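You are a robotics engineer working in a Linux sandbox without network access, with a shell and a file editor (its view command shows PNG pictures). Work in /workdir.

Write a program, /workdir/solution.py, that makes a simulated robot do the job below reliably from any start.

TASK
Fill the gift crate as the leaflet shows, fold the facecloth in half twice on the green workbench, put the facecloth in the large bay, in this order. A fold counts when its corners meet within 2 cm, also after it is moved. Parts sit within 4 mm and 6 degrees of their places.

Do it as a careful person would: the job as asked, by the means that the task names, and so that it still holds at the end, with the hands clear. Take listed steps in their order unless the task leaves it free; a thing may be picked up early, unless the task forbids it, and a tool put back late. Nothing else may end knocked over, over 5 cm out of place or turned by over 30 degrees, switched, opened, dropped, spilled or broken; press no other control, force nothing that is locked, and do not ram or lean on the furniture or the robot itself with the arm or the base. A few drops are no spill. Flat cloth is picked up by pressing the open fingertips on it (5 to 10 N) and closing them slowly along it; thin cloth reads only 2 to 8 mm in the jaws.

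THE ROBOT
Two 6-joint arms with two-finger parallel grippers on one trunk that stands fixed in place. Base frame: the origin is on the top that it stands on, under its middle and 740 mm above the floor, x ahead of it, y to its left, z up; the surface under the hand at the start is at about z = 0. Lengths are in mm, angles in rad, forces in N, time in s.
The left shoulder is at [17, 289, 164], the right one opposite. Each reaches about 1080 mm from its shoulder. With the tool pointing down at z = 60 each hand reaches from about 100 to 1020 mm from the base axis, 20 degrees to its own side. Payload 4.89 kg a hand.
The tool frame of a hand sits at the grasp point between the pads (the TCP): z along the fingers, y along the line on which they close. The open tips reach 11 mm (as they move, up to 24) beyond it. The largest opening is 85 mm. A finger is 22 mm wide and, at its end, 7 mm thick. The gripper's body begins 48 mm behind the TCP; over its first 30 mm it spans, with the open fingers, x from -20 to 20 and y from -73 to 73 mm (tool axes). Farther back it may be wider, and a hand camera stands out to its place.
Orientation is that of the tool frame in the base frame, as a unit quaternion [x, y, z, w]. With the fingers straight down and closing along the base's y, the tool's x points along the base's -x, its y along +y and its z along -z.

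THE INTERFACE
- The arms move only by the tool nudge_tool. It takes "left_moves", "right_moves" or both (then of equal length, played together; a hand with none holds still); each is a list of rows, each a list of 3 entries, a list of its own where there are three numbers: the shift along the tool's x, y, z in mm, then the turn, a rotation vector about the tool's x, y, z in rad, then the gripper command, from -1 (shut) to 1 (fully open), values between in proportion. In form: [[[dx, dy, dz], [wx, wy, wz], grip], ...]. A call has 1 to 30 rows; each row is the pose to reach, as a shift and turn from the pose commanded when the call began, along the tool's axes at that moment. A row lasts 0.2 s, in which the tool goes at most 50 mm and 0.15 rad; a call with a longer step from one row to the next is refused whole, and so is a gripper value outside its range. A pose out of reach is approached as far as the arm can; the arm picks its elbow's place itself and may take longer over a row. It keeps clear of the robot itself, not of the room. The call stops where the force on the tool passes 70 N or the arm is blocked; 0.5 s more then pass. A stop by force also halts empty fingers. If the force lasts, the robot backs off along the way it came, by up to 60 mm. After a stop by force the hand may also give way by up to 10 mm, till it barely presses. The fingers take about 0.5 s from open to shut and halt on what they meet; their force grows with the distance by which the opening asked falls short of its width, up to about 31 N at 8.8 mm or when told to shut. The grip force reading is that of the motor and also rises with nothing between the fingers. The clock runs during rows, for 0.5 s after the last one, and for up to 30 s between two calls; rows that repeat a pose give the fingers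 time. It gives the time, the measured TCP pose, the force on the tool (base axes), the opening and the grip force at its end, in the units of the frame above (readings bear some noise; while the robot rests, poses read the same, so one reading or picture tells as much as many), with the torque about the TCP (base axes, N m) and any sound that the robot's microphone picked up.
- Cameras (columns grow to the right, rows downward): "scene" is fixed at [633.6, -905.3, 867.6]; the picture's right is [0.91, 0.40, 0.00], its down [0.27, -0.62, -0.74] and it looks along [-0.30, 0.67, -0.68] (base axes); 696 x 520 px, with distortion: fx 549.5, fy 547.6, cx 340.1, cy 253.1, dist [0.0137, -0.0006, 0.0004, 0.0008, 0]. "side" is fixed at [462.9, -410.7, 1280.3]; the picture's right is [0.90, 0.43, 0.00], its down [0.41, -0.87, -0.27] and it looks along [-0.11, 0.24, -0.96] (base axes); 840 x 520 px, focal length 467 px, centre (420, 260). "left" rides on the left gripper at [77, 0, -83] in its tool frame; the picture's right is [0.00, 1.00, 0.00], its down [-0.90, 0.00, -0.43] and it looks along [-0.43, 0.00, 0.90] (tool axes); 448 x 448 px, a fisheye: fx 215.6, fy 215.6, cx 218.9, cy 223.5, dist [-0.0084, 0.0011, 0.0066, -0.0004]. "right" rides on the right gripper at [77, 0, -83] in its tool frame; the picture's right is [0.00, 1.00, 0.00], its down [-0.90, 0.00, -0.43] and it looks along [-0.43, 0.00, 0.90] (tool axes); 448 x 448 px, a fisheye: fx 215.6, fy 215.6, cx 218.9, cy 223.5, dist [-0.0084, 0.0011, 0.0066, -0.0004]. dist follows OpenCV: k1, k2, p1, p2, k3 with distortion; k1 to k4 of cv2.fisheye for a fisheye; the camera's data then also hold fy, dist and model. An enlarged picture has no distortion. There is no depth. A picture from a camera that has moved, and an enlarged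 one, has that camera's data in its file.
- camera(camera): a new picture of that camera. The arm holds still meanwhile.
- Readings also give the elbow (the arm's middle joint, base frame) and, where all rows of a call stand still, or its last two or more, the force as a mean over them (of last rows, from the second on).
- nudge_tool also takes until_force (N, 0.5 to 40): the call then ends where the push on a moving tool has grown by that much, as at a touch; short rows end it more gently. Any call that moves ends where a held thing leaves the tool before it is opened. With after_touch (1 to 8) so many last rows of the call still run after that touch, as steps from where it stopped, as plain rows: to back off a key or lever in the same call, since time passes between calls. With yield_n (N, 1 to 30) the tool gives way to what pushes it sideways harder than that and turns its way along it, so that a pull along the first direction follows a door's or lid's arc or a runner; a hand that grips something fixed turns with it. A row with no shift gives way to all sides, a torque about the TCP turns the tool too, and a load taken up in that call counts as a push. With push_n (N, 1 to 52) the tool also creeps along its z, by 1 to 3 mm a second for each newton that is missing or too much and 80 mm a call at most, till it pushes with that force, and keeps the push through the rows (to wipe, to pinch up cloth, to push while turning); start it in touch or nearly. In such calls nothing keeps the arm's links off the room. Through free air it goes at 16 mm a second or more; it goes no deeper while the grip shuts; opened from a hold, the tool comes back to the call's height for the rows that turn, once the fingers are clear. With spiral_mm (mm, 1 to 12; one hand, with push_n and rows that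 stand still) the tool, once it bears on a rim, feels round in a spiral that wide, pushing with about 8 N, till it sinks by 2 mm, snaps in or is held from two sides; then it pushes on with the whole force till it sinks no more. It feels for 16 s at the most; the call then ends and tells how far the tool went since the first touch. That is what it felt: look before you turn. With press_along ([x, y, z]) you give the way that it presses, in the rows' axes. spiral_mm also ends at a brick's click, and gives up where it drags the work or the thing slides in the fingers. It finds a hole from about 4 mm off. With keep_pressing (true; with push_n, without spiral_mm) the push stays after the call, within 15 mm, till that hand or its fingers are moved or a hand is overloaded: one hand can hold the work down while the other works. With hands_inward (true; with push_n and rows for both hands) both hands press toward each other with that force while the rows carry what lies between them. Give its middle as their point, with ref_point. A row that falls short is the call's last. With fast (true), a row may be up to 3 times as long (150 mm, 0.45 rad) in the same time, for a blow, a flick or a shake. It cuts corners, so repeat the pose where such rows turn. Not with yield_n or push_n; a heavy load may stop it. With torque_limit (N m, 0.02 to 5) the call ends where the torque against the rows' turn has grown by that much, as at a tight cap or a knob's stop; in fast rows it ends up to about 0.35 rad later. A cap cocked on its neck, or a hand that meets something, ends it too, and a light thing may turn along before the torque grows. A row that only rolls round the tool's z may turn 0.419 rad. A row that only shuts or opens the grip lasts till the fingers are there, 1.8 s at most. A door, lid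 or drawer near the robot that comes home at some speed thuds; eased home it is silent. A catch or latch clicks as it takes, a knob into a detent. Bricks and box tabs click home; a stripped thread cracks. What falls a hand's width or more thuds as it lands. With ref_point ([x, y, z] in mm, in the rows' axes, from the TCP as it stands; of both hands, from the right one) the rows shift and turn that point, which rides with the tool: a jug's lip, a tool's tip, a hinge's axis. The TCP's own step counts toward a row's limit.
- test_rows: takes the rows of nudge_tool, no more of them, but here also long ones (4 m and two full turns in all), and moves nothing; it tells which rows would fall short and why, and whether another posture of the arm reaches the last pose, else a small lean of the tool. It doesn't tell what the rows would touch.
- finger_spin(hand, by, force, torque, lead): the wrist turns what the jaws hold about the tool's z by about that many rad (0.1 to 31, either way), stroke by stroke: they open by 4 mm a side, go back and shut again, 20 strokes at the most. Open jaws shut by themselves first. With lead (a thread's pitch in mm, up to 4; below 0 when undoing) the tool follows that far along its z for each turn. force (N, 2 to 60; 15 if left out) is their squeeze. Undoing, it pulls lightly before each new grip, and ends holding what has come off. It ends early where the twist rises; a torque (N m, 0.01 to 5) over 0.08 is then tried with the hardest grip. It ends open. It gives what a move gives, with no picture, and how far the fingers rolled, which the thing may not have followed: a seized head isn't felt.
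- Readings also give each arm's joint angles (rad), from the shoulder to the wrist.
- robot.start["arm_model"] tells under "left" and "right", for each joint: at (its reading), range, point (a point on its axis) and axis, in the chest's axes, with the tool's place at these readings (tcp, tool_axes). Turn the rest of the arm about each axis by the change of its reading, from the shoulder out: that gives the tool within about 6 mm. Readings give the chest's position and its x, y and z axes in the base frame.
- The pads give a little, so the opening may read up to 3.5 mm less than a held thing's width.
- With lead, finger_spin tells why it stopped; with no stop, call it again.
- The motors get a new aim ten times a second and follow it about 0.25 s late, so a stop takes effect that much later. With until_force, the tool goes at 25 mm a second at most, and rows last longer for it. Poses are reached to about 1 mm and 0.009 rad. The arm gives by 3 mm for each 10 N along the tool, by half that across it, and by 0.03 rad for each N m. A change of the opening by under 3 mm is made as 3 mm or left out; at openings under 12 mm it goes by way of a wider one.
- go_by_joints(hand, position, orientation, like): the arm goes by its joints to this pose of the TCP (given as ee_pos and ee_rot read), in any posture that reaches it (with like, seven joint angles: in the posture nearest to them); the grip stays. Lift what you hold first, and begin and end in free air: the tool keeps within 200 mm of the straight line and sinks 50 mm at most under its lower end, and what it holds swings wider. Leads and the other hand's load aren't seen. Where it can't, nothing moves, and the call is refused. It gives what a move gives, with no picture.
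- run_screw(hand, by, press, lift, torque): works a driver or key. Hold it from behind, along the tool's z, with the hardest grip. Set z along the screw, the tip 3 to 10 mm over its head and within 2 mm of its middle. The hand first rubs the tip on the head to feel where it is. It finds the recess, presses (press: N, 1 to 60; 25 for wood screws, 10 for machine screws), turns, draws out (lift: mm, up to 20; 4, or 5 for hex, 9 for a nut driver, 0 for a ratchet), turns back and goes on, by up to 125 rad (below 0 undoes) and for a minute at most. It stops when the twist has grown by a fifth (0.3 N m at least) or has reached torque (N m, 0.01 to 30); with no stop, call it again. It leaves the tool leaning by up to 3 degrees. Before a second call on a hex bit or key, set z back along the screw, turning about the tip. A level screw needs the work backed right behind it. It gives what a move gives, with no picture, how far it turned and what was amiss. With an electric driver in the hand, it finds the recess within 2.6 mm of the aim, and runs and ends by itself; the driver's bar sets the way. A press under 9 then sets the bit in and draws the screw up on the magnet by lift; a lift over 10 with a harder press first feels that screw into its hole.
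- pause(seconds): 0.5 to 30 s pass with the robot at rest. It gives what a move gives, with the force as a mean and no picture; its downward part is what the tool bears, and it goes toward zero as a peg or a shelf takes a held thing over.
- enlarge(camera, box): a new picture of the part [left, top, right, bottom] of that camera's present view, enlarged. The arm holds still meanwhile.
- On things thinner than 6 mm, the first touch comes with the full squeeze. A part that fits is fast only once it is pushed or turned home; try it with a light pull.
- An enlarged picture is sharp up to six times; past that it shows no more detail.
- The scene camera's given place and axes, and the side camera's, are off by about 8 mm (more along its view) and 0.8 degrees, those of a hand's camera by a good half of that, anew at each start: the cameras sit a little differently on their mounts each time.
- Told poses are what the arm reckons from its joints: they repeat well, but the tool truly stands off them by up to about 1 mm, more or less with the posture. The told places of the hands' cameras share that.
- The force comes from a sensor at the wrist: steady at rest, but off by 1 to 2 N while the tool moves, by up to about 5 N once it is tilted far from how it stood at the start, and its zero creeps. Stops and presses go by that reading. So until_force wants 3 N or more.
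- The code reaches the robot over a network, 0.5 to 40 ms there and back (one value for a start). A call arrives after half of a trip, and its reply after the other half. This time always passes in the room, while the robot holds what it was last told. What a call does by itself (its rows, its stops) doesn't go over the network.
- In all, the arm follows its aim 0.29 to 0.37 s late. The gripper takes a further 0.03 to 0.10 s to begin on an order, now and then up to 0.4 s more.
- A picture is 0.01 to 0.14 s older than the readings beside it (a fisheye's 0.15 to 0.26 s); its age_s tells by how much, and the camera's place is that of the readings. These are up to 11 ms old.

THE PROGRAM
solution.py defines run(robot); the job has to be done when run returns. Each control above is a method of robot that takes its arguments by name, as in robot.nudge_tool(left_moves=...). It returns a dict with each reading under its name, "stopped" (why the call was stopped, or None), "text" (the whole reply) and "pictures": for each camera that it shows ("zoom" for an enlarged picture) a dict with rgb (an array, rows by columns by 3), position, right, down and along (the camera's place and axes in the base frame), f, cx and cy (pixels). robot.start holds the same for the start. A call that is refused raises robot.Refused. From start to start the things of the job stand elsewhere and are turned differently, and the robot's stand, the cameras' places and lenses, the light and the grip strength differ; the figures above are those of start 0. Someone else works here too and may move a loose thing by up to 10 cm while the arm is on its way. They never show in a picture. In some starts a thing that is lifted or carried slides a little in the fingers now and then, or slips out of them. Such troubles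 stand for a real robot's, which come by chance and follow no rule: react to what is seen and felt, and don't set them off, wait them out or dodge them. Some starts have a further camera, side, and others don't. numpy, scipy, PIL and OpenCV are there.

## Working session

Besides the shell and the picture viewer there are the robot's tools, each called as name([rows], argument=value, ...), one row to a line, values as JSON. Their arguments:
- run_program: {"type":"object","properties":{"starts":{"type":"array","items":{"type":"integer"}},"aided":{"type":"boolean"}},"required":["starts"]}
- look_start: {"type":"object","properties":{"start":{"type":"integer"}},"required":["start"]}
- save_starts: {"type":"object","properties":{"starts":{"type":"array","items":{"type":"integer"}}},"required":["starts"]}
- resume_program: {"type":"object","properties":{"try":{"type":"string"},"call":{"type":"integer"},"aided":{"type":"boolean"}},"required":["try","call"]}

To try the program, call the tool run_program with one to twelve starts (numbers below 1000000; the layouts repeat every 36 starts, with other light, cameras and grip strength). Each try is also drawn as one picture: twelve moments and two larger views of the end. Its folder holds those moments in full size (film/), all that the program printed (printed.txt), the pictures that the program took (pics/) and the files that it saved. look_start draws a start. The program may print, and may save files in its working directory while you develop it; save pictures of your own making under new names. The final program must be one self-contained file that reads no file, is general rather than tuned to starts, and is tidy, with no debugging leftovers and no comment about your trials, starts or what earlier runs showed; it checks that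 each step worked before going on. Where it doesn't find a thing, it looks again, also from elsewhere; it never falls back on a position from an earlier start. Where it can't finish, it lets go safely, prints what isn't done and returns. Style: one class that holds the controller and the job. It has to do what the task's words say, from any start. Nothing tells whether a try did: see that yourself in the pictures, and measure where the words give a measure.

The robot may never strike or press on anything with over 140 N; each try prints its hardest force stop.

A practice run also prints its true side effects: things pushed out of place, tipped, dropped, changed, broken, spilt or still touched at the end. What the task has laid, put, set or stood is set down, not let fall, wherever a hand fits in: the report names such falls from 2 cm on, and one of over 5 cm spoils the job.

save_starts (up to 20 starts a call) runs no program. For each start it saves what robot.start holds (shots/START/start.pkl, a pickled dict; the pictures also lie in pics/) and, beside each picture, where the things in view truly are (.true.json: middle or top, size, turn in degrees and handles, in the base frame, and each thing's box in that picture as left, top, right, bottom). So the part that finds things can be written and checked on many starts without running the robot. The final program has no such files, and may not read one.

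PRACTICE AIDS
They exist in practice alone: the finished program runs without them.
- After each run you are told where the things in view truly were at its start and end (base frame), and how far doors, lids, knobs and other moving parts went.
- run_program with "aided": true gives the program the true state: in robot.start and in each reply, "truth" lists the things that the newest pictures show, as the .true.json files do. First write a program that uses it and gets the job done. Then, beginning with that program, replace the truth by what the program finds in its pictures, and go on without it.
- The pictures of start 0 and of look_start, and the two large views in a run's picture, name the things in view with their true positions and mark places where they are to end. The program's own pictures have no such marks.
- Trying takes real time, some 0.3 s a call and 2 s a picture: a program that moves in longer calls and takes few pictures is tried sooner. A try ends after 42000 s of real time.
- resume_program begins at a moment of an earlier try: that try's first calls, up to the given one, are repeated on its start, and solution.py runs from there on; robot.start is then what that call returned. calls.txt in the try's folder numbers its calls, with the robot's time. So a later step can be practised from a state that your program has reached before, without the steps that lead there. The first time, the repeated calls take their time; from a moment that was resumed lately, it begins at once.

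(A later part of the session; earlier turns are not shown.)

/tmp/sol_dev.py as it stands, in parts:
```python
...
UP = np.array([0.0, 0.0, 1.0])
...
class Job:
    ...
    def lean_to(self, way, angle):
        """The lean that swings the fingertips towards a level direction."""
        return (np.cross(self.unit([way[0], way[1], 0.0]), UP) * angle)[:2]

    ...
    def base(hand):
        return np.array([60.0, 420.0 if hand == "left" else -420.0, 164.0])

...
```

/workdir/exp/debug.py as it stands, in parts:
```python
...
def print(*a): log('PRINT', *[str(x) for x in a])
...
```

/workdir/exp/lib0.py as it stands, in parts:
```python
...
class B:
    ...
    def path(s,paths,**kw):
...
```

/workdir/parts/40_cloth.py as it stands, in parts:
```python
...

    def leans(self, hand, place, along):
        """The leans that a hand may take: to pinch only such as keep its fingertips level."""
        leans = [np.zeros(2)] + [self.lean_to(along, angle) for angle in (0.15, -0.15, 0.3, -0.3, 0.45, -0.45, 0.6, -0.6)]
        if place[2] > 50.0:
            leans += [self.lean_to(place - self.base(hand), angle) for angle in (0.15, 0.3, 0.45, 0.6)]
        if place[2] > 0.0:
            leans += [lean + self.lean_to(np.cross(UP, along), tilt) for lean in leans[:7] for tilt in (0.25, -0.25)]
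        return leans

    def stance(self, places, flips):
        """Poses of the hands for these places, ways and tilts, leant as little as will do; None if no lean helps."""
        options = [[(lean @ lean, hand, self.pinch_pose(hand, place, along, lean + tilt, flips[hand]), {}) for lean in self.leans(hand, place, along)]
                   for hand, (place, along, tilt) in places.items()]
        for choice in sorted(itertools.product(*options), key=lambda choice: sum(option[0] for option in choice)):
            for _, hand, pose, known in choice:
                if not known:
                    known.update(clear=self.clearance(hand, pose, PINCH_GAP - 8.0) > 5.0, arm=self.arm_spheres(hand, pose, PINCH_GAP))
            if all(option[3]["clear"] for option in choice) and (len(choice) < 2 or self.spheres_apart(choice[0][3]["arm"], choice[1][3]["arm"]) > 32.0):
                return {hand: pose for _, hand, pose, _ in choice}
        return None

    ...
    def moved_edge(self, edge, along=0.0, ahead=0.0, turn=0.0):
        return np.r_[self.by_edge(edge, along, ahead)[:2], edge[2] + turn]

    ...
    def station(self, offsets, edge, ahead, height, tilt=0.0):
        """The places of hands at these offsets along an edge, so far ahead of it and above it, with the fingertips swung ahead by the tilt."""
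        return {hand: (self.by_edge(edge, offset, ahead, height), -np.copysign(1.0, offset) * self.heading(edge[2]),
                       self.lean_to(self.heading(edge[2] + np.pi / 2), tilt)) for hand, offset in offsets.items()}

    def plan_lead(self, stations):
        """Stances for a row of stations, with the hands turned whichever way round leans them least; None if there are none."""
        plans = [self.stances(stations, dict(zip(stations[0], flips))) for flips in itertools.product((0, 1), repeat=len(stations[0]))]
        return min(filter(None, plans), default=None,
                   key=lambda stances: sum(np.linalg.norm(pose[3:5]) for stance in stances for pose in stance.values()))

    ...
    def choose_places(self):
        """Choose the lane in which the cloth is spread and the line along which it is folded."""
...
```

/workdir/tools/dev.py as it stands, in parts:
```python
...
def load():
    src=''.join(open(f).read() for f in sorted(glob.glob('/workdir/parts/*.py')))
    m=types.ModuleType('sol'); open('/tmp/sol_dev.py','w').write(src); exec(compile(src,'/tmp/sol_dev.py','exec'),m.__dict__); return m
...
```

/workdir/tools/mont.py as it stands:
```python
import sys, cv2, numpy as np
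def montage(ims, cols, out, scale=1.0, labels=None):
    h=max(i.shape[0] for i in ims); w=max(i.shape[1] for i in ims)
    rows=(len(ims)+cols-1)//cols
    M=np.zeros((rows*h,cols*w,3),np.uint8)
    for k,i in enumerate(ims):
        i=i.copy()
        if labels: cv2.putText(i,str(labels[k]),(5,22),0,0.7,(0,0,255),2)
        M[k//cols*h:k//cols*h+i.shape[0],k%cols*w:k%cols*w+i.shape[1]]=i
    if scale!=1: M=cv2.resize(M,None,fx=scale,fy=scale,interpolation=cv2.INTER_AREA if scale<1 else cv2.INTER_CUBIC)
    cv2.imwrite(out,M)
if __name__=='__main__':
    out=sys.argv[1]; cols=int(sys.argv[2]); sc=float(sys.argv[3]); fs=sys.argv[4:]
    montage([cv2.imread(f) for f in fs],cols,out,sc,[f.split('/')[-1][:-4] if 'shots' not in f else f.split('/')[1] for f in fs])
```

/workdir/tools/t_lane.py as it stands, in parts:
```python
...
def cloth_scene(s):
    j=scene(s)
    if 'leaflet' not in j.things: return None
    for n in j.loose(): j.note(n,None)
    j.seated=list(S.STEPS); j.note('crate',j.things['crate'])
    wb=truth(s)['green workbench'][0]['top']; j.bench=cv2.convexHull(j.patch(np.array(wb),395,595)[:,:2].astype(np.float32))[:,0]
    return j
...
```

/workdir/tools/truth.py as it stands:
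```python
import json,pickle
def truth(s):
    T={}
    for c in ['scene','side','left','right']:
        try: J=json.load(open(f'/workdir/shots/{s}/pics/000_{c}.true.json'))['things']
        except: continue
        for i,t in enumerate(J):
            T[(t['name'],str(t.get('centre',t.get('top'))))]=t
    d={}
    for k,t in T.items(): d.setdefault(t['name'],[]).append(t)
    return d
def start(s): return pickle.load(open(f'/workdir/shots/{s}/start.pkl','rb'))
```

```bash
cd /workdir && python3 - <<'E'
import json
t=json.load(open('shots/0/pics/000_scene.true.json')) if __import__('os').path.exists('shots/0/pics/000_scene.true.json') else None
T=t['things'] if isinstance(t,dict) and 'things' in t else t
for x in T:
    if 'facecloth' in str(x): print(x)
E
grep -h "CLOTH see" runs/036_start0/log.txt runs/036_start2/log.txt | cut -c1-200; grep -h "CLOTH\|lead\|shut\|STAGE" runs/036_start0/log.txt | tail -42 | cut -c1-230; cat tools/sn.py tools/sj.py; ls runs/036_start0 | head -80 | tr '\n' ' '
```

```text
{'name': 'facecloth', 'centre': [432.0, 234.0, 25.0], 'corners': [[427.0, 130.0, 25.0], [506.0, 363.0, 3.0], [415.0, 356.0, 30.0], [335.0, 197.0, 4.0]], 'top_z': 68.0, 'own_corners': [[378.0, 186.0, 3.0], [482.0, 209.0, 3.0], [506.0, 363.0, 3.0], [335.0, 197.0, 4.0]], 'lies_open': 0.29, 'box': [403, 162, 483, 217]}
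CLOTH see v15 call 34 t 55.9 [[378,186,3],[482,209,3],[506,363,3],[335,197,4]] 0.29 68.0
CLOTH see v16 call 49 t 102.1 [[397,83,43],[327,338,3],[527,396,9],[484,113,10]] 0.73 43.0
CLOTH see v17 call 65 t 152.1 [[427,82,22],[361,364,3],[560,420,36],[510,135,9]] 0.65 38.0
CLOTH see v18 call 80 t 192.0 [[544,119,28],[527,401,9],[318,424,3],[307,126,3]] 0.89 28.0
CLOTH see v19 call 101 t 239.6 [[376,115,4],[386,413,3],[375,400,6],[400,103,7]] 0.52 29.0
CLOTH see v20 call 124 t 288.4 [[384,290,4],[384,290,13],[377,270,16],[405,283,3]] 0.27 36.0
CLOTH see v20 call 46 t 76.6 [[485,275,6],[567,337,3],[532,495,3],[461,271,3]] 0.29 69.0
CLOTH see v21 call 61 t 129.8 [[348,93,23],[333,382,3],[549,412,9],[462,158,17]] 0.71 36.0
CLOTH see v22 call 77 t 180.4 [[503,134,18],[540,417,10],[363,492,3],[278,206,3]] 0.85 25.0
CLOTH see v23 call 98 t 224.8 [[360,171,3],[425,456,3],[407,460,3],[346,170,3]] 0.52 31.0
CLOTH see v24 call 119 t 270.8 [[399,336,7],[405,336,15],[377,329,5],[385,329,3]] 0.28 33.0
  lead 62 [552.3, 391.5, 144.0, 0.0, 0.0, -1.57] [-0.2, -0.2, -0.6] 58.1 [551.6, 135.4, 144.1, 0.0, 0.0, 1.57] [-0.1, 0.6, -1.1] 58.1
CLOTH see v17 call 65 t 152.1 [[427,82,22],[361,364,3],[560,420,36],[510,135,9]] 0.65 38.0
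STAGE spread
  lead 68 [397.7, 344.3, 54.3, -0.0, 0.0, -1.43] [-0.1, -0.4, 0.3] 50.0 [448.1, 110.2, 53.6, -0.15, -0.04, 1.8] [0.3, 1.0, -0.6] 50.0
 shut [398.4, 344.2, 27.8, -0.0, -0.01, -1.42] 7.1 [1.1, -2.3, 8.0] [448.5, 111.2, 27.9, -0.14, -0.04, 1.8] 6.5 [-0.3, 2.9, 5.8]
  lead 72 [396.8, 344.6, 110.9, -0.0, 0.0, -1.42] [-0.3, -0.5, -0.5] 6.1 [448.7, 106.2, 110.7, -0.0, 0.01, 1.8] [-0.2, 0.4, -1.3] 5.1
  lead 73 [287.0, 379.2, 317.3, -0.0, 0.0, -1.57] [-0.2, -0.5, -0.9] 5.1 [284.9, 136.1, 315.7, -0.0, 0.0, 1.57] [-0.2, 0.5, -0.8] 4.8
  lead 75 [551.5, 383.2, 33.7, 0.0, -0.0, -1.58] [-0.8, -0.1, 0.7] 5.1 [551.4, 135.5, 34.3, 0.0, 0.0, 1.57] [-1.3, 0.7, 1.8] 5.1
  lead 77 [551.9, 383.3, 143.8, 0.0, -0.0, -1.58] [-0.1, -0.2, -0.5] 58.1 [551.3, 135.5, 143.7, 0.0, 0.0, 1.57] [-0.2, 0.9, -0.9] 58.1
CLOTH see v18 call 80 t 192.0 [[544,119,28],[527,401,9],[318,424,3],[307,126,3]] 0.89 28.0
STAGE flat
STAGE fold1 [[317.53, 422.57, 0.0], [303.32, 129.39, 0.0]]
  lead 83 [462.7, 391.6, 53.7, -0.01, 0.0, -1.62] [-0.9, -0.2, 0.0] 50.0 [450.3, 146.2, 54.1, 0.0, -0.0, 1.52] [-0.2, 0.0, -0.4] 50.0
 shut [463.5, 392.1, 27.6, 0.01, -0.01, -1.62] 4.1 [-1.4, -0.1, 6.9] [449.8, 146.5, 27.9, 0.01, -0.0, 1.52] 6.1 [-1.8, -0.2, 7.3]
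CLOTH snap pinch v18 call 87 t 213.9 [[539,123,28],[511,404,9],[336,423,3],[328,126,3]] 0.78 28.0
  lead 88 [461.5, 391.4, 111.1, 0.0, 0.0, -1.62] [-0.3, -0.2, -0.5] 4.1 [450.9, 146.5, 110.9, -0.0, 0.0, 1.52] [0.0, 0.5, -1.1] 4.4
CLOTH snap lead v18 call 89 t 215.8 [[553,125,3],[538,421,3],[381,413,3],[386,117,3]] 0.57 100.0
  lead 90 [369.5, 383.3, 182.6, -0.0, 0.4, -1.56] [0.9, -0.9, -0.8] 4.1 [369.7, 138.0, 182.3, -0.0, 0.4, 1.57] [-0.6, 1.4, -1.0] 4.1
CLOTH snap lead v18 call 91 t 218.7 [[368,119,12],[359,413,28],[353,402,28],[360,106,45]] 0.09 172.0
  lead 92 [448.4, 384.1, 124.4, -0.0, 0.4, -1.57] [0.2, -1.3, -0.4] 4.1 [449.1, 139.3, 124.6, 0.0, 0.39, 1.58] [-0.5, 1.2, -0.2] 4.1
CLOTH snap lead v18 call 93 t 220.9 [[372,116,5],[374,412,3],[359,398,3],[397,105,6]] 0.29 114.0
  lead 94 [518.7, 384.3, 41.4, 0.0, 0.4, -1.58] [0.0, -1.3, -0.3] 4.1 [512.1, 138.9, 44.3, 0.0, 0.16, 1.57] [-0.9, 0.8, -0.8] 4.1
CLOTH snap lead v18 call 95 t 223.4 [[376,115,4],[387,413,3],[375,400,6],[400,103,7]] 0.5 33.0
CLOTH snap open v18 call 97 t 229.8 [[376,115,4],[386,413,3],[375,400,6],[400,103,7]] 0.52 29.0
  lead 98 [535.9, 384.3, 153.2, 0.0, 0.4, -1.58] [0.2, -1.2, -0.4] 29.9 [518.5, 139.5, 158.4, -0.0, 0.16, 1.57] [-0.8, 1.2, -0.1] 30.3
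STAGE strip
CLOTH see v19 call 101 t 239.6 [[376,115,4],[386,413,3],[375,400,6],[400,103,7]] 0.52 29.0
  lead 105 [393.6, 265.0, 53.0, 0.0, -0.3, -0.0] [-0.4, 0.7, -0.2] 66.0 [499.1, 264.8, 53.9, -0.0, -0.01, 3.14] [-0.8, 0.8, -0.7] 66.0
 shut [393.4, 265.2, 31.7, -0.0, -0.31, 0.0] 14.3 [1.3, 2.2, 8.3] [499.0, 265.6, 32.5, 0.0, -0.0, 3.14] 9.5 [-1.6, 0.7, 8.4]
CLOTH snap pinch v19 call 109 t 264.6 [[378,141,4],[386,388,3],[375,373,6],[402,130,7]] 0.42 33.0
  lead 110 [396.4, 267.1, 110.6, -0.07, -0.13, -0.0] [2.0, 0.1, 0.2] 13.6 [501.4, 264.8, 109.2, -0.0, 0.15, 3.14] [-2.5, 0.2, -2.2] 9.5
CLOTH snap lead v19 call 111 t 266.4 [[374,185,4],[378,336,3],[367,320,7],[397,172,7]] 0.28 113.0
  lead 112 [410.6, 299.1, 174.2, 0.51, -0.0, 0.0] [1.1, 0.3, -0.7] 13.9 [512.5, 296.1, 168.7, 0.75, 0.16, 3.15] [-2.3, -0.1, 0.2] 9.2
CLOTH snap lead v19 call 113 t 269.3 [[387,316,23],[386,325,34],[380,323,59],[408,306,16]] 0.1 176.0
  lead 114 [410.7, 224.3, 116.8, 0.5, -0.0, -0.0] [2.6, 0.3, -0.4] 13.3 [512.3, 218.9, 114.0, 0.75, 0.15, 3.14] [-3.2, 0.9, -0.8] 9.2
CLOTH snap lead v19 call 115 t 271.6 [[387,309,3],[386,312,10],[379,293,18],[408,302,3]] 0.17 119.0
  lead 116 [411.2, 164.3, 50.0, 0.25, -0.0, -0.0] [3.0, 0.0, 0.0] 13.3 [513.2, 159.4, 46.7, 0.51, 0.15, 3.14] [-3.9, 0.2, -0.3] 9.2
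CLOTH snap lead v19 call 117 t 273.6 [[384,289,4],[384,289,13],[376,269,16],[405,283,3]] 0.24 53.0
CLOTH snap open v19 call 119 t 275.3 [[384,290,4],[384,291,13],[377,270,16],[405,283,3]] 0.26 46.0
  lead 120 [410.3, 153.6, 163.2, 0.25, -0.0, 0.0] [-0.6, 0.2, -0.9] 43.9 [520.1, 138.0, 155.3, 0.51, 0.15, 3.14] [-0.5, 0.1, 0.2] 43.9
STAGE packet
CLOTH see v20 call 124 t 288.4 [[384,290,4],[384,290,13],[377,270,16],[405,283,3]] 0.27 36.0
from dev import *
# sn.py ncols size run[:from:to] ...  snapshots and top views of cloth runs in time order
import os,re
n=int(sys.argv[1]); size=int(sys.argv[2]); rows=[]
for a in sys.argv[3:]:
    r,*rng=a.split(':'); run='/workdir/runs/'+r; j=job(0); ims=[]; k=0
    for l in open(run+'/log.txt'):
        if not l.startswith('CLOTH') or 'report' in l: continue
        w=l.split()
        if w[1]=='snap':
            k+=1; im=cv2.imread(sorted(glob.glob(run+'/snap*'))[k-1])
        else:
            v=pickle.load(open(run+'/v%03d.pkl'%int(re.search(r' v(\d+) ',l).group(1)),'rb')); j.mount=v['mount']; t=tr(v,'facecloth')[0]; K=np.array(t['own_corners']); c=np.array(t['centre'])
            half=230 if t['lies_open']>0.28 or t['top_z']>60 else 130; g=np.linspace(half,-half,460)
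            im=j.sample(bgr(v),j.project(v,np.stack(np.broadcast_arrays(c[0]+g[:,None],c[1]+g[None,:],6.0),-1)))
            for i,q in enumerate(K): p=(int(230+(c[1]-q[1])*230/half),int(230+(c[0]-q[0])*230/half)); cv2.circle(im,p,3,(255,0,0),-1); cv2.putText(im,str(i),p,0,.6,(0,0,0),2)
        im=cv2.resize(im,(size,size),interpolation=cv2.INTER_AREA); cv2.putText(im,'%s #%d %s'%(r.split('start')[1],len(ims),w[2] if w[1]=='snap' else w[1]),(3,14),0,.5,(0,0,255),1); ims.append(im)
    if len(rng)==1: ims=[ims[int(i)] for i in rng[0].split(',') if int(i)<len(ims)]
    elif rng: ims=ims[int(rng[0]):int(rng[1])]
    rows+=ims+[np.zeros((size,size,3),np.uint8)]*(-len(ims)%n)
montage(rows,n,'/workdir/view/a.png')
# sj.py ncols size run[:a:b] ...  montage of raw snap*.jpg
import sys,glob,cv2,os
sys.path.insert(0,'/workdir/tools')
from mont import montage
n=int(sys.argv[1]); size=int(sys.argv[2]); ims=[]
for a in sys.argv[3:]:
    r,*rng=a.split(':'); F=sorted(glob.glob('/workdir/runs/%s/snap*'%r))
    if len(rng)==1: F=[F[int(i)] for i in rng[0].split(',') if int(i)<len(F)]
    elif rng: F=F[int(rng[0]):int(rng[1])]
    for f in F:
        im=cv2.resize(cv2.imread(f),(size,size),interpolation=cv2.INTER_AREA); cv2.putText(im,r.split('start')[1]+' '+os.path.basename(f)[4:-4],(3,14),0,.5,(0,255,255),1); ims.append(im)
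montage(ims,n,'/workdir/view/a.png')
calls.txt film film.png log.txt pics printed.txt snap01_pinch.jpg snap02_lead.jpg snap03_lead.jpg snap04_lead.jpg snap05_lead.jpg snap06_open.jpg snap07_pinch.jpg snap08_lead.jpg snap09_lead.jpg snap10_lead.jpg snap11_lead.jpg snap12_open.jpg solution.py start.pkl state000.pkl state003.pkl state014.pkl state017.pkl state034.pkl state049.pkl state065.pkl state080.pkl state101.pkl state124.pkl v001.pkl v002.pkl v003.pkl v004.pkl v005.pkl v006.pkl v007.pkl v008.pkl v009.pkl v010.pkl v011.pkl v012.pkl v013.pkl v014.pkl v015.pkl v016.pkl v017.pkl v018.pkl v019.pkl v020.pkl 
```

```bash
cd /workdir/tools && python3 sj.py 2 700 036_start0:0,1,2,5
```

```text
(no output)
```

View /workdir/view/a.png

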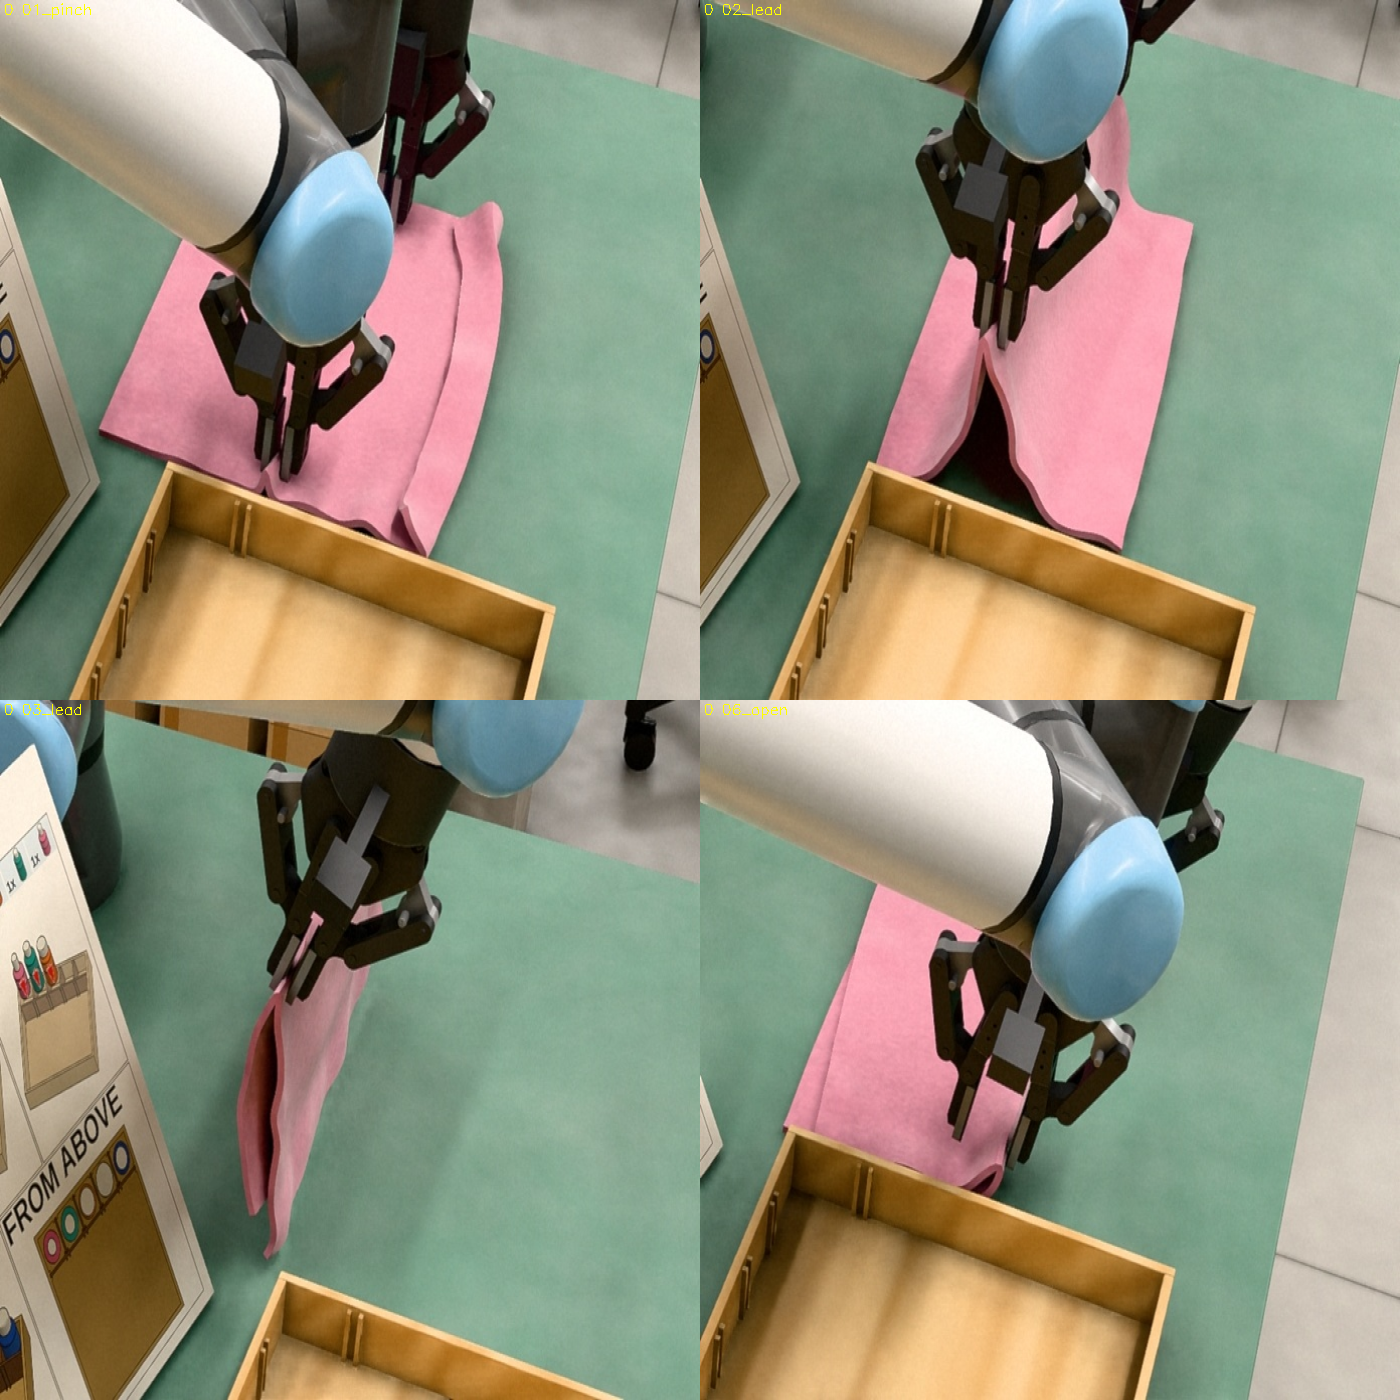

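```bash
cd /workdir/tools && python3 - <<'E'
import glob,pickle,numpy as np,re,json
D=[];seen=set()
for f in glob.glob('/workdir/runs/0[123]*/v*.pkl'):
    r=int(f.split('/runs/')[1][:3])
    if r<15: continue
    try: v=pickle.load(open(f,'rb'))
    except Exception: continue
    T=v.get('truth')
    if not T: continue
    T=T['things'] if isinstance(T,dict) else T
    for t in T:
        if 'facecloth' in t['name'] and 'own_corners' in t:
            key=str(t['corners'])
            if key in seen: continue
            seen.add(key)
            for p in t['corners']:
                d=np.linalg.norm(np.array(t['own_corners'])-p,axis=1).min()
                if 3<d<80: D.append(d)
print(len(seen),len(D)); h=np.histogram(D,np.arange(3,81,1.0))[0]
print(' '.join('%d:%d'%(3+i,n) for i,n in enumerate(h) if n))
E
```

```text
167 215
6:1 8:2 11:2 12:2 13:9 14:12 15:1 17:3 18:1 19:2 20:1 21:4 22:1 23:3 24:2 25:5 26:2 27:9 28:17 29:26 30:9 32:2 33:1 34:1 35:3 36:1 38:2 39:4 40:6 41:2 42:3 43:5 44:1 45:1 46:2 47:3 48:4 49:3 50:1 51:1 52:2 53:1 54:4 55:3 56:1 57:3 58:2 59:1 60:2 62:3 63:1 65:2 66:2 67:1 68:3 69:2 70:1 71:4 72:4 73:3 74:1 75:5 76:1 77:1 79:2
```

```bash
cd /workdir; cat tools/t_lane.py tools/lanes.sh tools/dev.py; python3 -c "
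import sys; sys.path.insert(0,'/workdir/tools')
from truth import start
print(start(0)['arm_model']['left']['range'], start(0)['arm_model']['right']['range'])"
```

```text
from t_plan import *
def cloth_scene(s):
    j=scene(s)
    if 'leaflet' not in j.things: return None
    for n in j.loose(): j.note(n,None)
    j.seated=list(S.STEPS); j.note('crate',j.things['crate'])
    wb=truth(s)['green workbench'][0]['top']; j.bench=cv2.convexHull(j.patch(np.array(wb),395,595)[:,:2].astype(np.float32))[:,0]
    return j
def rect(j,line,d,a=0): return np.array([j.by_edge(line,x,y) for x,y in ((-150,a),(150,a),(150,d),(-150,d))])
if __name__=='__main__':
  for s in map(int,sys.argv[1:]):
    j=cloth_scene(s)
    if j is None: continue
    t0=time.time(); j.choose_places(); t1=time.time()-t0; out=[]
    for a in (-117,117):
        out.append(int(bool(j.plan_lead([j.lane_station(j.lane,252,a,h) for h in (0,90)]+j.spread_path(j.lane,252)))))
    F=rect(j,j.lane,300); f1=[int(bool(j.plan_first_fold(np.roll(F,1,0)+a*j.heading(j.lane[2])))) for a in (-25,0,25)]
    c=j.things['crate']['place']; out.append(int(j.lane[1]-c[1]))
    S2=np.array([j.by_edge(j.lane,x,y) for x,y in ((-70,300),(-70,0),(75,0),(75,300))]); f2=j.plan_second_fold(S2)
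    print(s,j.lane.round(1),'spread',out,'f1',f1,'f2',f2 and [f2[k][h][3:5].round(1) for k in (0,-1) for h in ('left','right')]+[int(f2[0]['left'][0]<f2[0]['right'][0])],'%.0f'%t1,flush=True)
#!/bin/bash
cd /workdir/tools; export OMP_NUM_THREADS=1 OPENBLAS_NUM_THREADS=1
python3 ${1:-t_lane.py} $(seq 0 17) > /tmp/a.txt 2>&1 & python3 ${1:-t_lane.py} $(seq 18 35) > /tmp/b.txt 2>&1; wait; cat /tmp/a.txt /tmp/b.txt | sed 's/  */ /g; s/np.float64//g; s/[(),]//g'
import sys,pickle,glob,types,numpy as np,cv2
sys.path.insert(0,'/workdir/tools')
from truth import *
from mont import montage
np.set_printoptions(precision=2,suppress=True,linewidth=170)
def load():
    src=''.join(open(f).read() for f in sorted(glob.glob('/workdir/parts/*.py')))
    m=types.ModuleType('sol'); open('/tmp/sol_dev.py','w').write(src); exec(compile(src,'/tmp/sol_dev.py','exec'),m.__dict__); return m
S=load()
class Fake:
    def __init__(s,n): s.start=start(n)
def job(n=0): return S.Job(Fake(n))
def views(run): return [pickle.load(open(f,'rb')) for f in sorted(glob.glob(run+'/v*.pkl'))]
def bgr(v): return np.ascontiguousarray(v['rgb'][:,:,::-1])
def tr(v,name):
    T=v['truth']['things'] if isinstance(v['truth'],dict) else v['truth']
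    return [t for t in T if t['name']==name]
def tthing(j,t):
    n=t['name']; a=np.radians(t['yaw']); c=np.array(t['centre'],float); Rz=lambda a:j.turn([0,0,a])
    if 'crate' in n: return j.thing('crate',c*[1,1,0],Rz(a-np.pi/2))
    if 'leaflet' in n: return j.thing('leaflet',c*[1,1,0],Rz(a-np.pi/2))
    if 'divider' in n: return j.thing(n.split()[0],c,Rz(a)@j.turn([np.radians(t['tilt']) if t['tilt']>30 else 0,0,0]))
    return j.thing(n.split()[0],c,np.eye(3))
def draw(j,v,things,im=None,k=1):
    im=cv2.resize(bgr(v),None,fx=k,fy=k,interpolation=cv2.INTER_CUBIC) if im is None else im
    for t in things:
        for P,c in j.shape(t['kind']):
            own,n=j.silhouette(v,t,P)
            for p in j.project(v,j.placed(t,own)): cv2.circle(im,tuple(((p+.5)*k*16-8).astype(int).tolist()),12,(0,0,255) if t['support']>0.5 else (255,0,255),-1,cv2.LINE_AA,4)
    return im
def calibrated(s,run):
    j=job(s); V=views(run); T=pickle.load(open(run+'/truth.pkl','rb')); out={}
    for h in ('left','right'):
        j.balance(j.as_view(start(s)['pictures'][h],h))
        W=[v for v in V if v['camera']==h and v['tag']=='crate']
        if W: out[h]=j.fit(tthing(j,[t for t in T if 'crate' in t['name']][0]),W,14,S.SLACK_LEVEL,h)
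    return j,V,T,out
[[-2.96706, 2.96706], [-1.65806, 1.95477], [0.0, 0.0], [0.03491, 2.86234], [-1.15192, 4.76475], [-2.96706, 2.96706], [-3.05433, 3.05433]] [[-2.96706, 2.96706], [-1.65806, 1.95477], [0.0, 0.0], [0.03491, 2.86234], [-1.15192, 4.76475], [-2.96706, 2.96706], [-3.05433, 3.05433]]
```

```bash
cd /workdir && cp parts/40_cloth.py exp/40_cloth_036.txt && python3 - <<'E'
p='parts/40_cloth.py'; s=open(p).read()
s=s.replace('''    def leans(self, hand, place, along):
        """The leans that a hand may take: to pinch only such as keep its fingertips level."""
        leans = [np.zeros(2)] + [self.lean_to(along, angle) for angle in (0.15, -0.15, 0.3, -0.3, 0.45, -0.45, 0.6, -0.6)]
        if place[2] > 50.0:
            leans += [self.lean_to(place - self.base(hand), angle) for angle in (0.15, 0.3, 0.45, 0.6)]
        if place[2] > 0.0:
            leans += [lean + self.lean_to(np.cross(UP, along), tilt) for lean in leans[:7] for tilt in (0.25, -0.25)]
        return leans
''','''    def leans(self, hand, place, along, free):
        """The leans that a hand may take: to pinch, or where its tilt is not free, only such as keep its fingertips level."""
        leans = [np.zeros(2)] + [self.lean_to(along, angle) for angle in (0.15, -0.15, 0.3, -0.3, 0.45, -0.45, 0.6, -0.6)]
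        if free and place[2] > 50.0:
            leans += [self.lean_to(place - self.base(hand), angle) for angle in (0.15, 0.3, 0.45, 0.6)]
        if free and place[2] > 0.0:
            leans += [lean + self.lean_to(np.cross(UP, along), tilt) for lean in leans[:7] for tilt in (0.25, -0.25)]
        return leans
''')
s=s.replace('''for lean in self.leans(hand, place, along)]
''','''for lean in self.leans(hand, place, along, not tilt.any())]
''')
open(p,'w').write(s)
E
cat > tools/t_tilt.py <<'E'
from t_lane import *
for s in map(int,sys.argv[1:]):
    j=cloth_scene(s)
    if j is None: continue
    j.choose_places(); out=[]
    L=130
    def ok(offs,line,tilt):
        return bool(j.plan_lead([j.station(offs,line,a,h,-tilt) for a,h in ((-20,L+6),(.42*L,.79*L),(.73*L,.48*L))]))
    for name,turn,offs in (('far',-np.pi/2,{'left':-126,'right':126}),('near',np.pi/2,{'left':126,'right':-126})):
        r=[]
        for mid in (-100,-50,0,50,100):
            line=j.moved_edge(j.moved_edge(j.lane,mid,150,turn),0,-75)
            r.append(next((int(t*10) for t in (1.2,1.0,.8,.6,.4) if ok(offs,line,t)),0))
        out.append('%s %s'%(name,' '.join(map(str,r))))
    r=[]
    for turn in (0,-.5,.5,np.pi/2,-np.pi/2,np.pi):
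        line=j.moved_edge(j.moved_edge(j.lane,0,150,turn),0,-75)
        r.append(next((int(t*10) for t in (1.3,1.1,.9,.7) if ok({'left':0.0},line,t)),0))
    print(s,j.lane.round(1),'|',' | '.join(out),'| one',*r,flush=True)
E
timeout 570 tools/lanes.sh t_tilt.py
```

```text
0 [460. 130. 0.] | far 8 6 4 0 0 | near 0 4 4 6 8 | one 13 13 13 11 13 13
1 [460. 241. -0.4] | far 10 8 6 4 0 | near 0 4 6 8 10 | one 13 13 13 11 13 11
2 [420. 149. -0.2] | far 8 6 4 0 0 | near 0 4 4 6 8 | one 13 13 13 0 13 13
3 [480. 91. -0.2] | far 10 8 6 4 0 | near 4 4 8 10 12 | one 13 13 13 11 13 13
4 [480. 258. -0.2] | far 10 8 8 6 4 | near 0 4 6 6 10 | one 13 13 13 9 13 13
8 [440. 149. 0.] | far 10 8 6 4 0 | near 0 0 4 6 8 | one 13 13 13 11 13 13
9 [440. 207. -0.2] | far 10 10 8 6 4 | near 0 4 6 8 10 | one 13 13 13 0 13 13
10 [420. 241. -0.6] | far 8 8 6 6 6 | near 0 0 4 6 8 | one 13 13 13 11 13 7
11 [400. 117. -0.2] | far 12 10 8 8 6 | near 0 4 6 6 8 | one 13 13 13 9 13 13
12 [420. 168. -0.2] | far 10 10 8 6 4 | near 0 4 4 6 8 | one 13 13 13 0 13 13
14 [420. 164. -0.2] | far 10 8 6 4 0 | near 0 4 4 6 8 | one 13 13 13 0 13 13
15 [500. 191. 0.] | far 10 8 6 4 0 | near 4 4 6 8 10 | one 13 13 13 11 13 13
16 [460. 178. 0.] | far 10 8 6 4 0 | near 0 4 4 6 8 | one 13 13 13 11 13 13
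17 [420. 93. -0.4] | far 12 12 12 12 10 | near 4 6 8 10 12 | one 13 13 13 7 13 13
18 [500. 187. 0.] | far 10 8 6 4 4 | near 4 4 6 8 10 | one 13 13 13 9 13 13
19 [460. 213. -0.2] | far 12 10 10 8 6 | near 0 4 6 8 10 | one 13 13 13 7 13 13
22 [460. 130. 0.] | far 10 8 6 4 0 | near 0 4 4 6 8 | one 13 13 13 11 13 13
23 [460. 210. 0.] | far 8 6 6 4 0 | near 0 4 6 8 10 | one 13 13 13 0 13 13
24 [480. 160. 0.] | far 12 10 8 8 6 | near 4 6 6 8 10 | one 13 13 13 11 13 13
25 [420. 156. -0.2] | far 10 8 8 6 4 | near 0 4 6 8 10 | one 13 13 13 0 13 13
26 [500. 110. -0.2] | far 10 10 8 6 4 | near 4 6 8 12 12 | one 13 13 13 11 13 13
28 [480. 190. -0.2] | far 10 8 6 4 0 | near 0 4 6 8 12 | one 13 13 13 9 13 13
29 [420. 112. -0.2] | far 12 12 10 8 8 | near 0 4 6 8 10 | one 13 13 13 9 13 13
30 [420. 95. -0.2] | far 10 8 8 6 4 | near 0 4 6 8 12 | one 13 13 13 11 13 13
31 [460. 196. -0.2] | far 10 8 6 4 0 | near 0 4 6 8 10 | one 13 13 13 9 13 13
33 [420. 120. -0.2] | far 12 12 12 10 8 | near 0 4 6 8 10 | one 13 13 13 9 13 13
34 [460. 184. -0.2] | far 12 10 10 8 6 | near 0 4 6 8 10 | one 13 13 13 9 13 13
35 [480. 166. 0.] | far 10 8 6 4 0 | near 4 4 6 8 10 | one 13 13 13 11 13 13
```

```bash
cd /workdir && grep -n "def first_fold\|def fold_first\|def unpinch\|def un_pinch\|work_jaws" exp/40_cloth_035.txt exp/c1[234].py; cat exp/c14.py; grep -h "CLOTH" runs/034*/log.txt | cut -c1-140 | tail -22
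```

```text
exp/40_cloth_035.txt:249:    def work_jaws(self, hands, gap, still, push):
exp/40_cloth_035.txt:326:        self.work_jaws(list(low), 0.0, forward, push)
exp/40_cloth_035.txt:342:    def first_fold(self, corners, stances):
exp/40_cloth_035.txt:361:        self.work_jaws(HANDS, PINCH_GAP + 2.0, ahead, P["push1"])

def side(s, tag, c, half=62):
    v = s.as_view(s.scene, 'scene'); p = s.project(v, c); r = half * v['f'][0] / np.linalg.norm(c - v['place'])
    r = s.call('enlarge', camera='scene', box=[int(p[0] - r), int(p[1] - r), int(p[0] + r), int(p[1] + r)]); s.k += 1
    cv2.imwrite('snap%02d_%s.jpg' % (s.k, tag), np.asarray(r['pictures']['zoom']['rgb'])[:, :, ::-1])
    k = np.array(s.th('facecloth')[0]['own_corners'], float)[s.ci]; p, A = s.tool('left'); t = p + A[:, 2] * 24
    log('T', tag, 'corner out %.0f side %.0f z %.0f | tip out %.0f side %.0f z %.0f gap %.1f f %.0f' % (-(k - s.K) @ s.fw, -(k - s.K) @ s.al, k[2], -(t - s.K) @ s.fw, -(t - s.K) @ s.al, t[2], s.opening('left'), s.now['left_force'][2]))

def trial(s, mode, gap, aside, inset, over, push):
    s.call('camera', camera='scene')
    K = np.array(s.th('facecloth')[0]['own_corners'], float) * [1, 1, 0]; s.ci = 2; s.K = K[2]
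    s.al = al = s.unit(K[3] - K[2]); s.fw = fw = np.cross(UP, al) * np.sign(np.cross(UP, al) @ (K[1] - K[2]))
    place = K[2] + (aside - 3) * al + (inset - 3) * fw + 3 * (al + fw); ridge, out = (al, -fw) if mode == 'x' else (fw, -al)
    st = s.plan_lead([{'left': (place + z * UP, ridge, np.zeros(2))} for z in (0.0, 70.0)]); low = st[0]['left']
    s.pinch(*st, gap=gap); tgt = place + 20 * UP; side(s, 'shut', tgt)
    s.go('left', s.shifted(low, 40 * UP + 5 * fw), s.shifted(low, 110 * UP + 40 * fw), step=18); side(s, 'up', tgt + 80 * UP + 40 * fw)
    back = -fw * 20 if mode == 'x' else 0 * fw
    s.go('left', s.shifted(low, 50 * UP + over * out), s.shifted(low, 26 * UP + over * out), s.shifted(low, 18 * UP + 0.35 * over * out), s.shifted(low, 9 * UP), step=10)
    s.move('left', s.shifted(low, -8 * UP), step=3.0, until_force=3.0); side(s, 'down', tgt)
    s.set_gap('left', gap + 4, rows=8, push_n=push); side(s, 'open', tgt)
    s.go('left', s.shifted(s.pose('left'), 70 * UP), step=20); side(s, 'off', tgt)

def run(robot):
    s = Cl.resume(robot); s.k = 0; s.snaps = False
    s.park('right')
    for v in VAR:
        log('T', str(v))
        try: trial(s, *v)
        except Exception: log(traceback.format_exc()); s.set_gap('left', 50); s.move('left', s.shifted(s.pose('left'), 70 * UP), step=20)
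    log('END', s.calls, s.now['time_s'])
VAR = [('x', 50., 23., 46., 16., 4.), ('l', 50., 46., 12., 16., 4.), ('x', 38., 23., 23., 0., 4.), ('l', 38., 23., 12., 0., 4.), ('x', 50., 23., 33., 8., 4.), ('x', 76., 23., 46., 0., 4.)]
```

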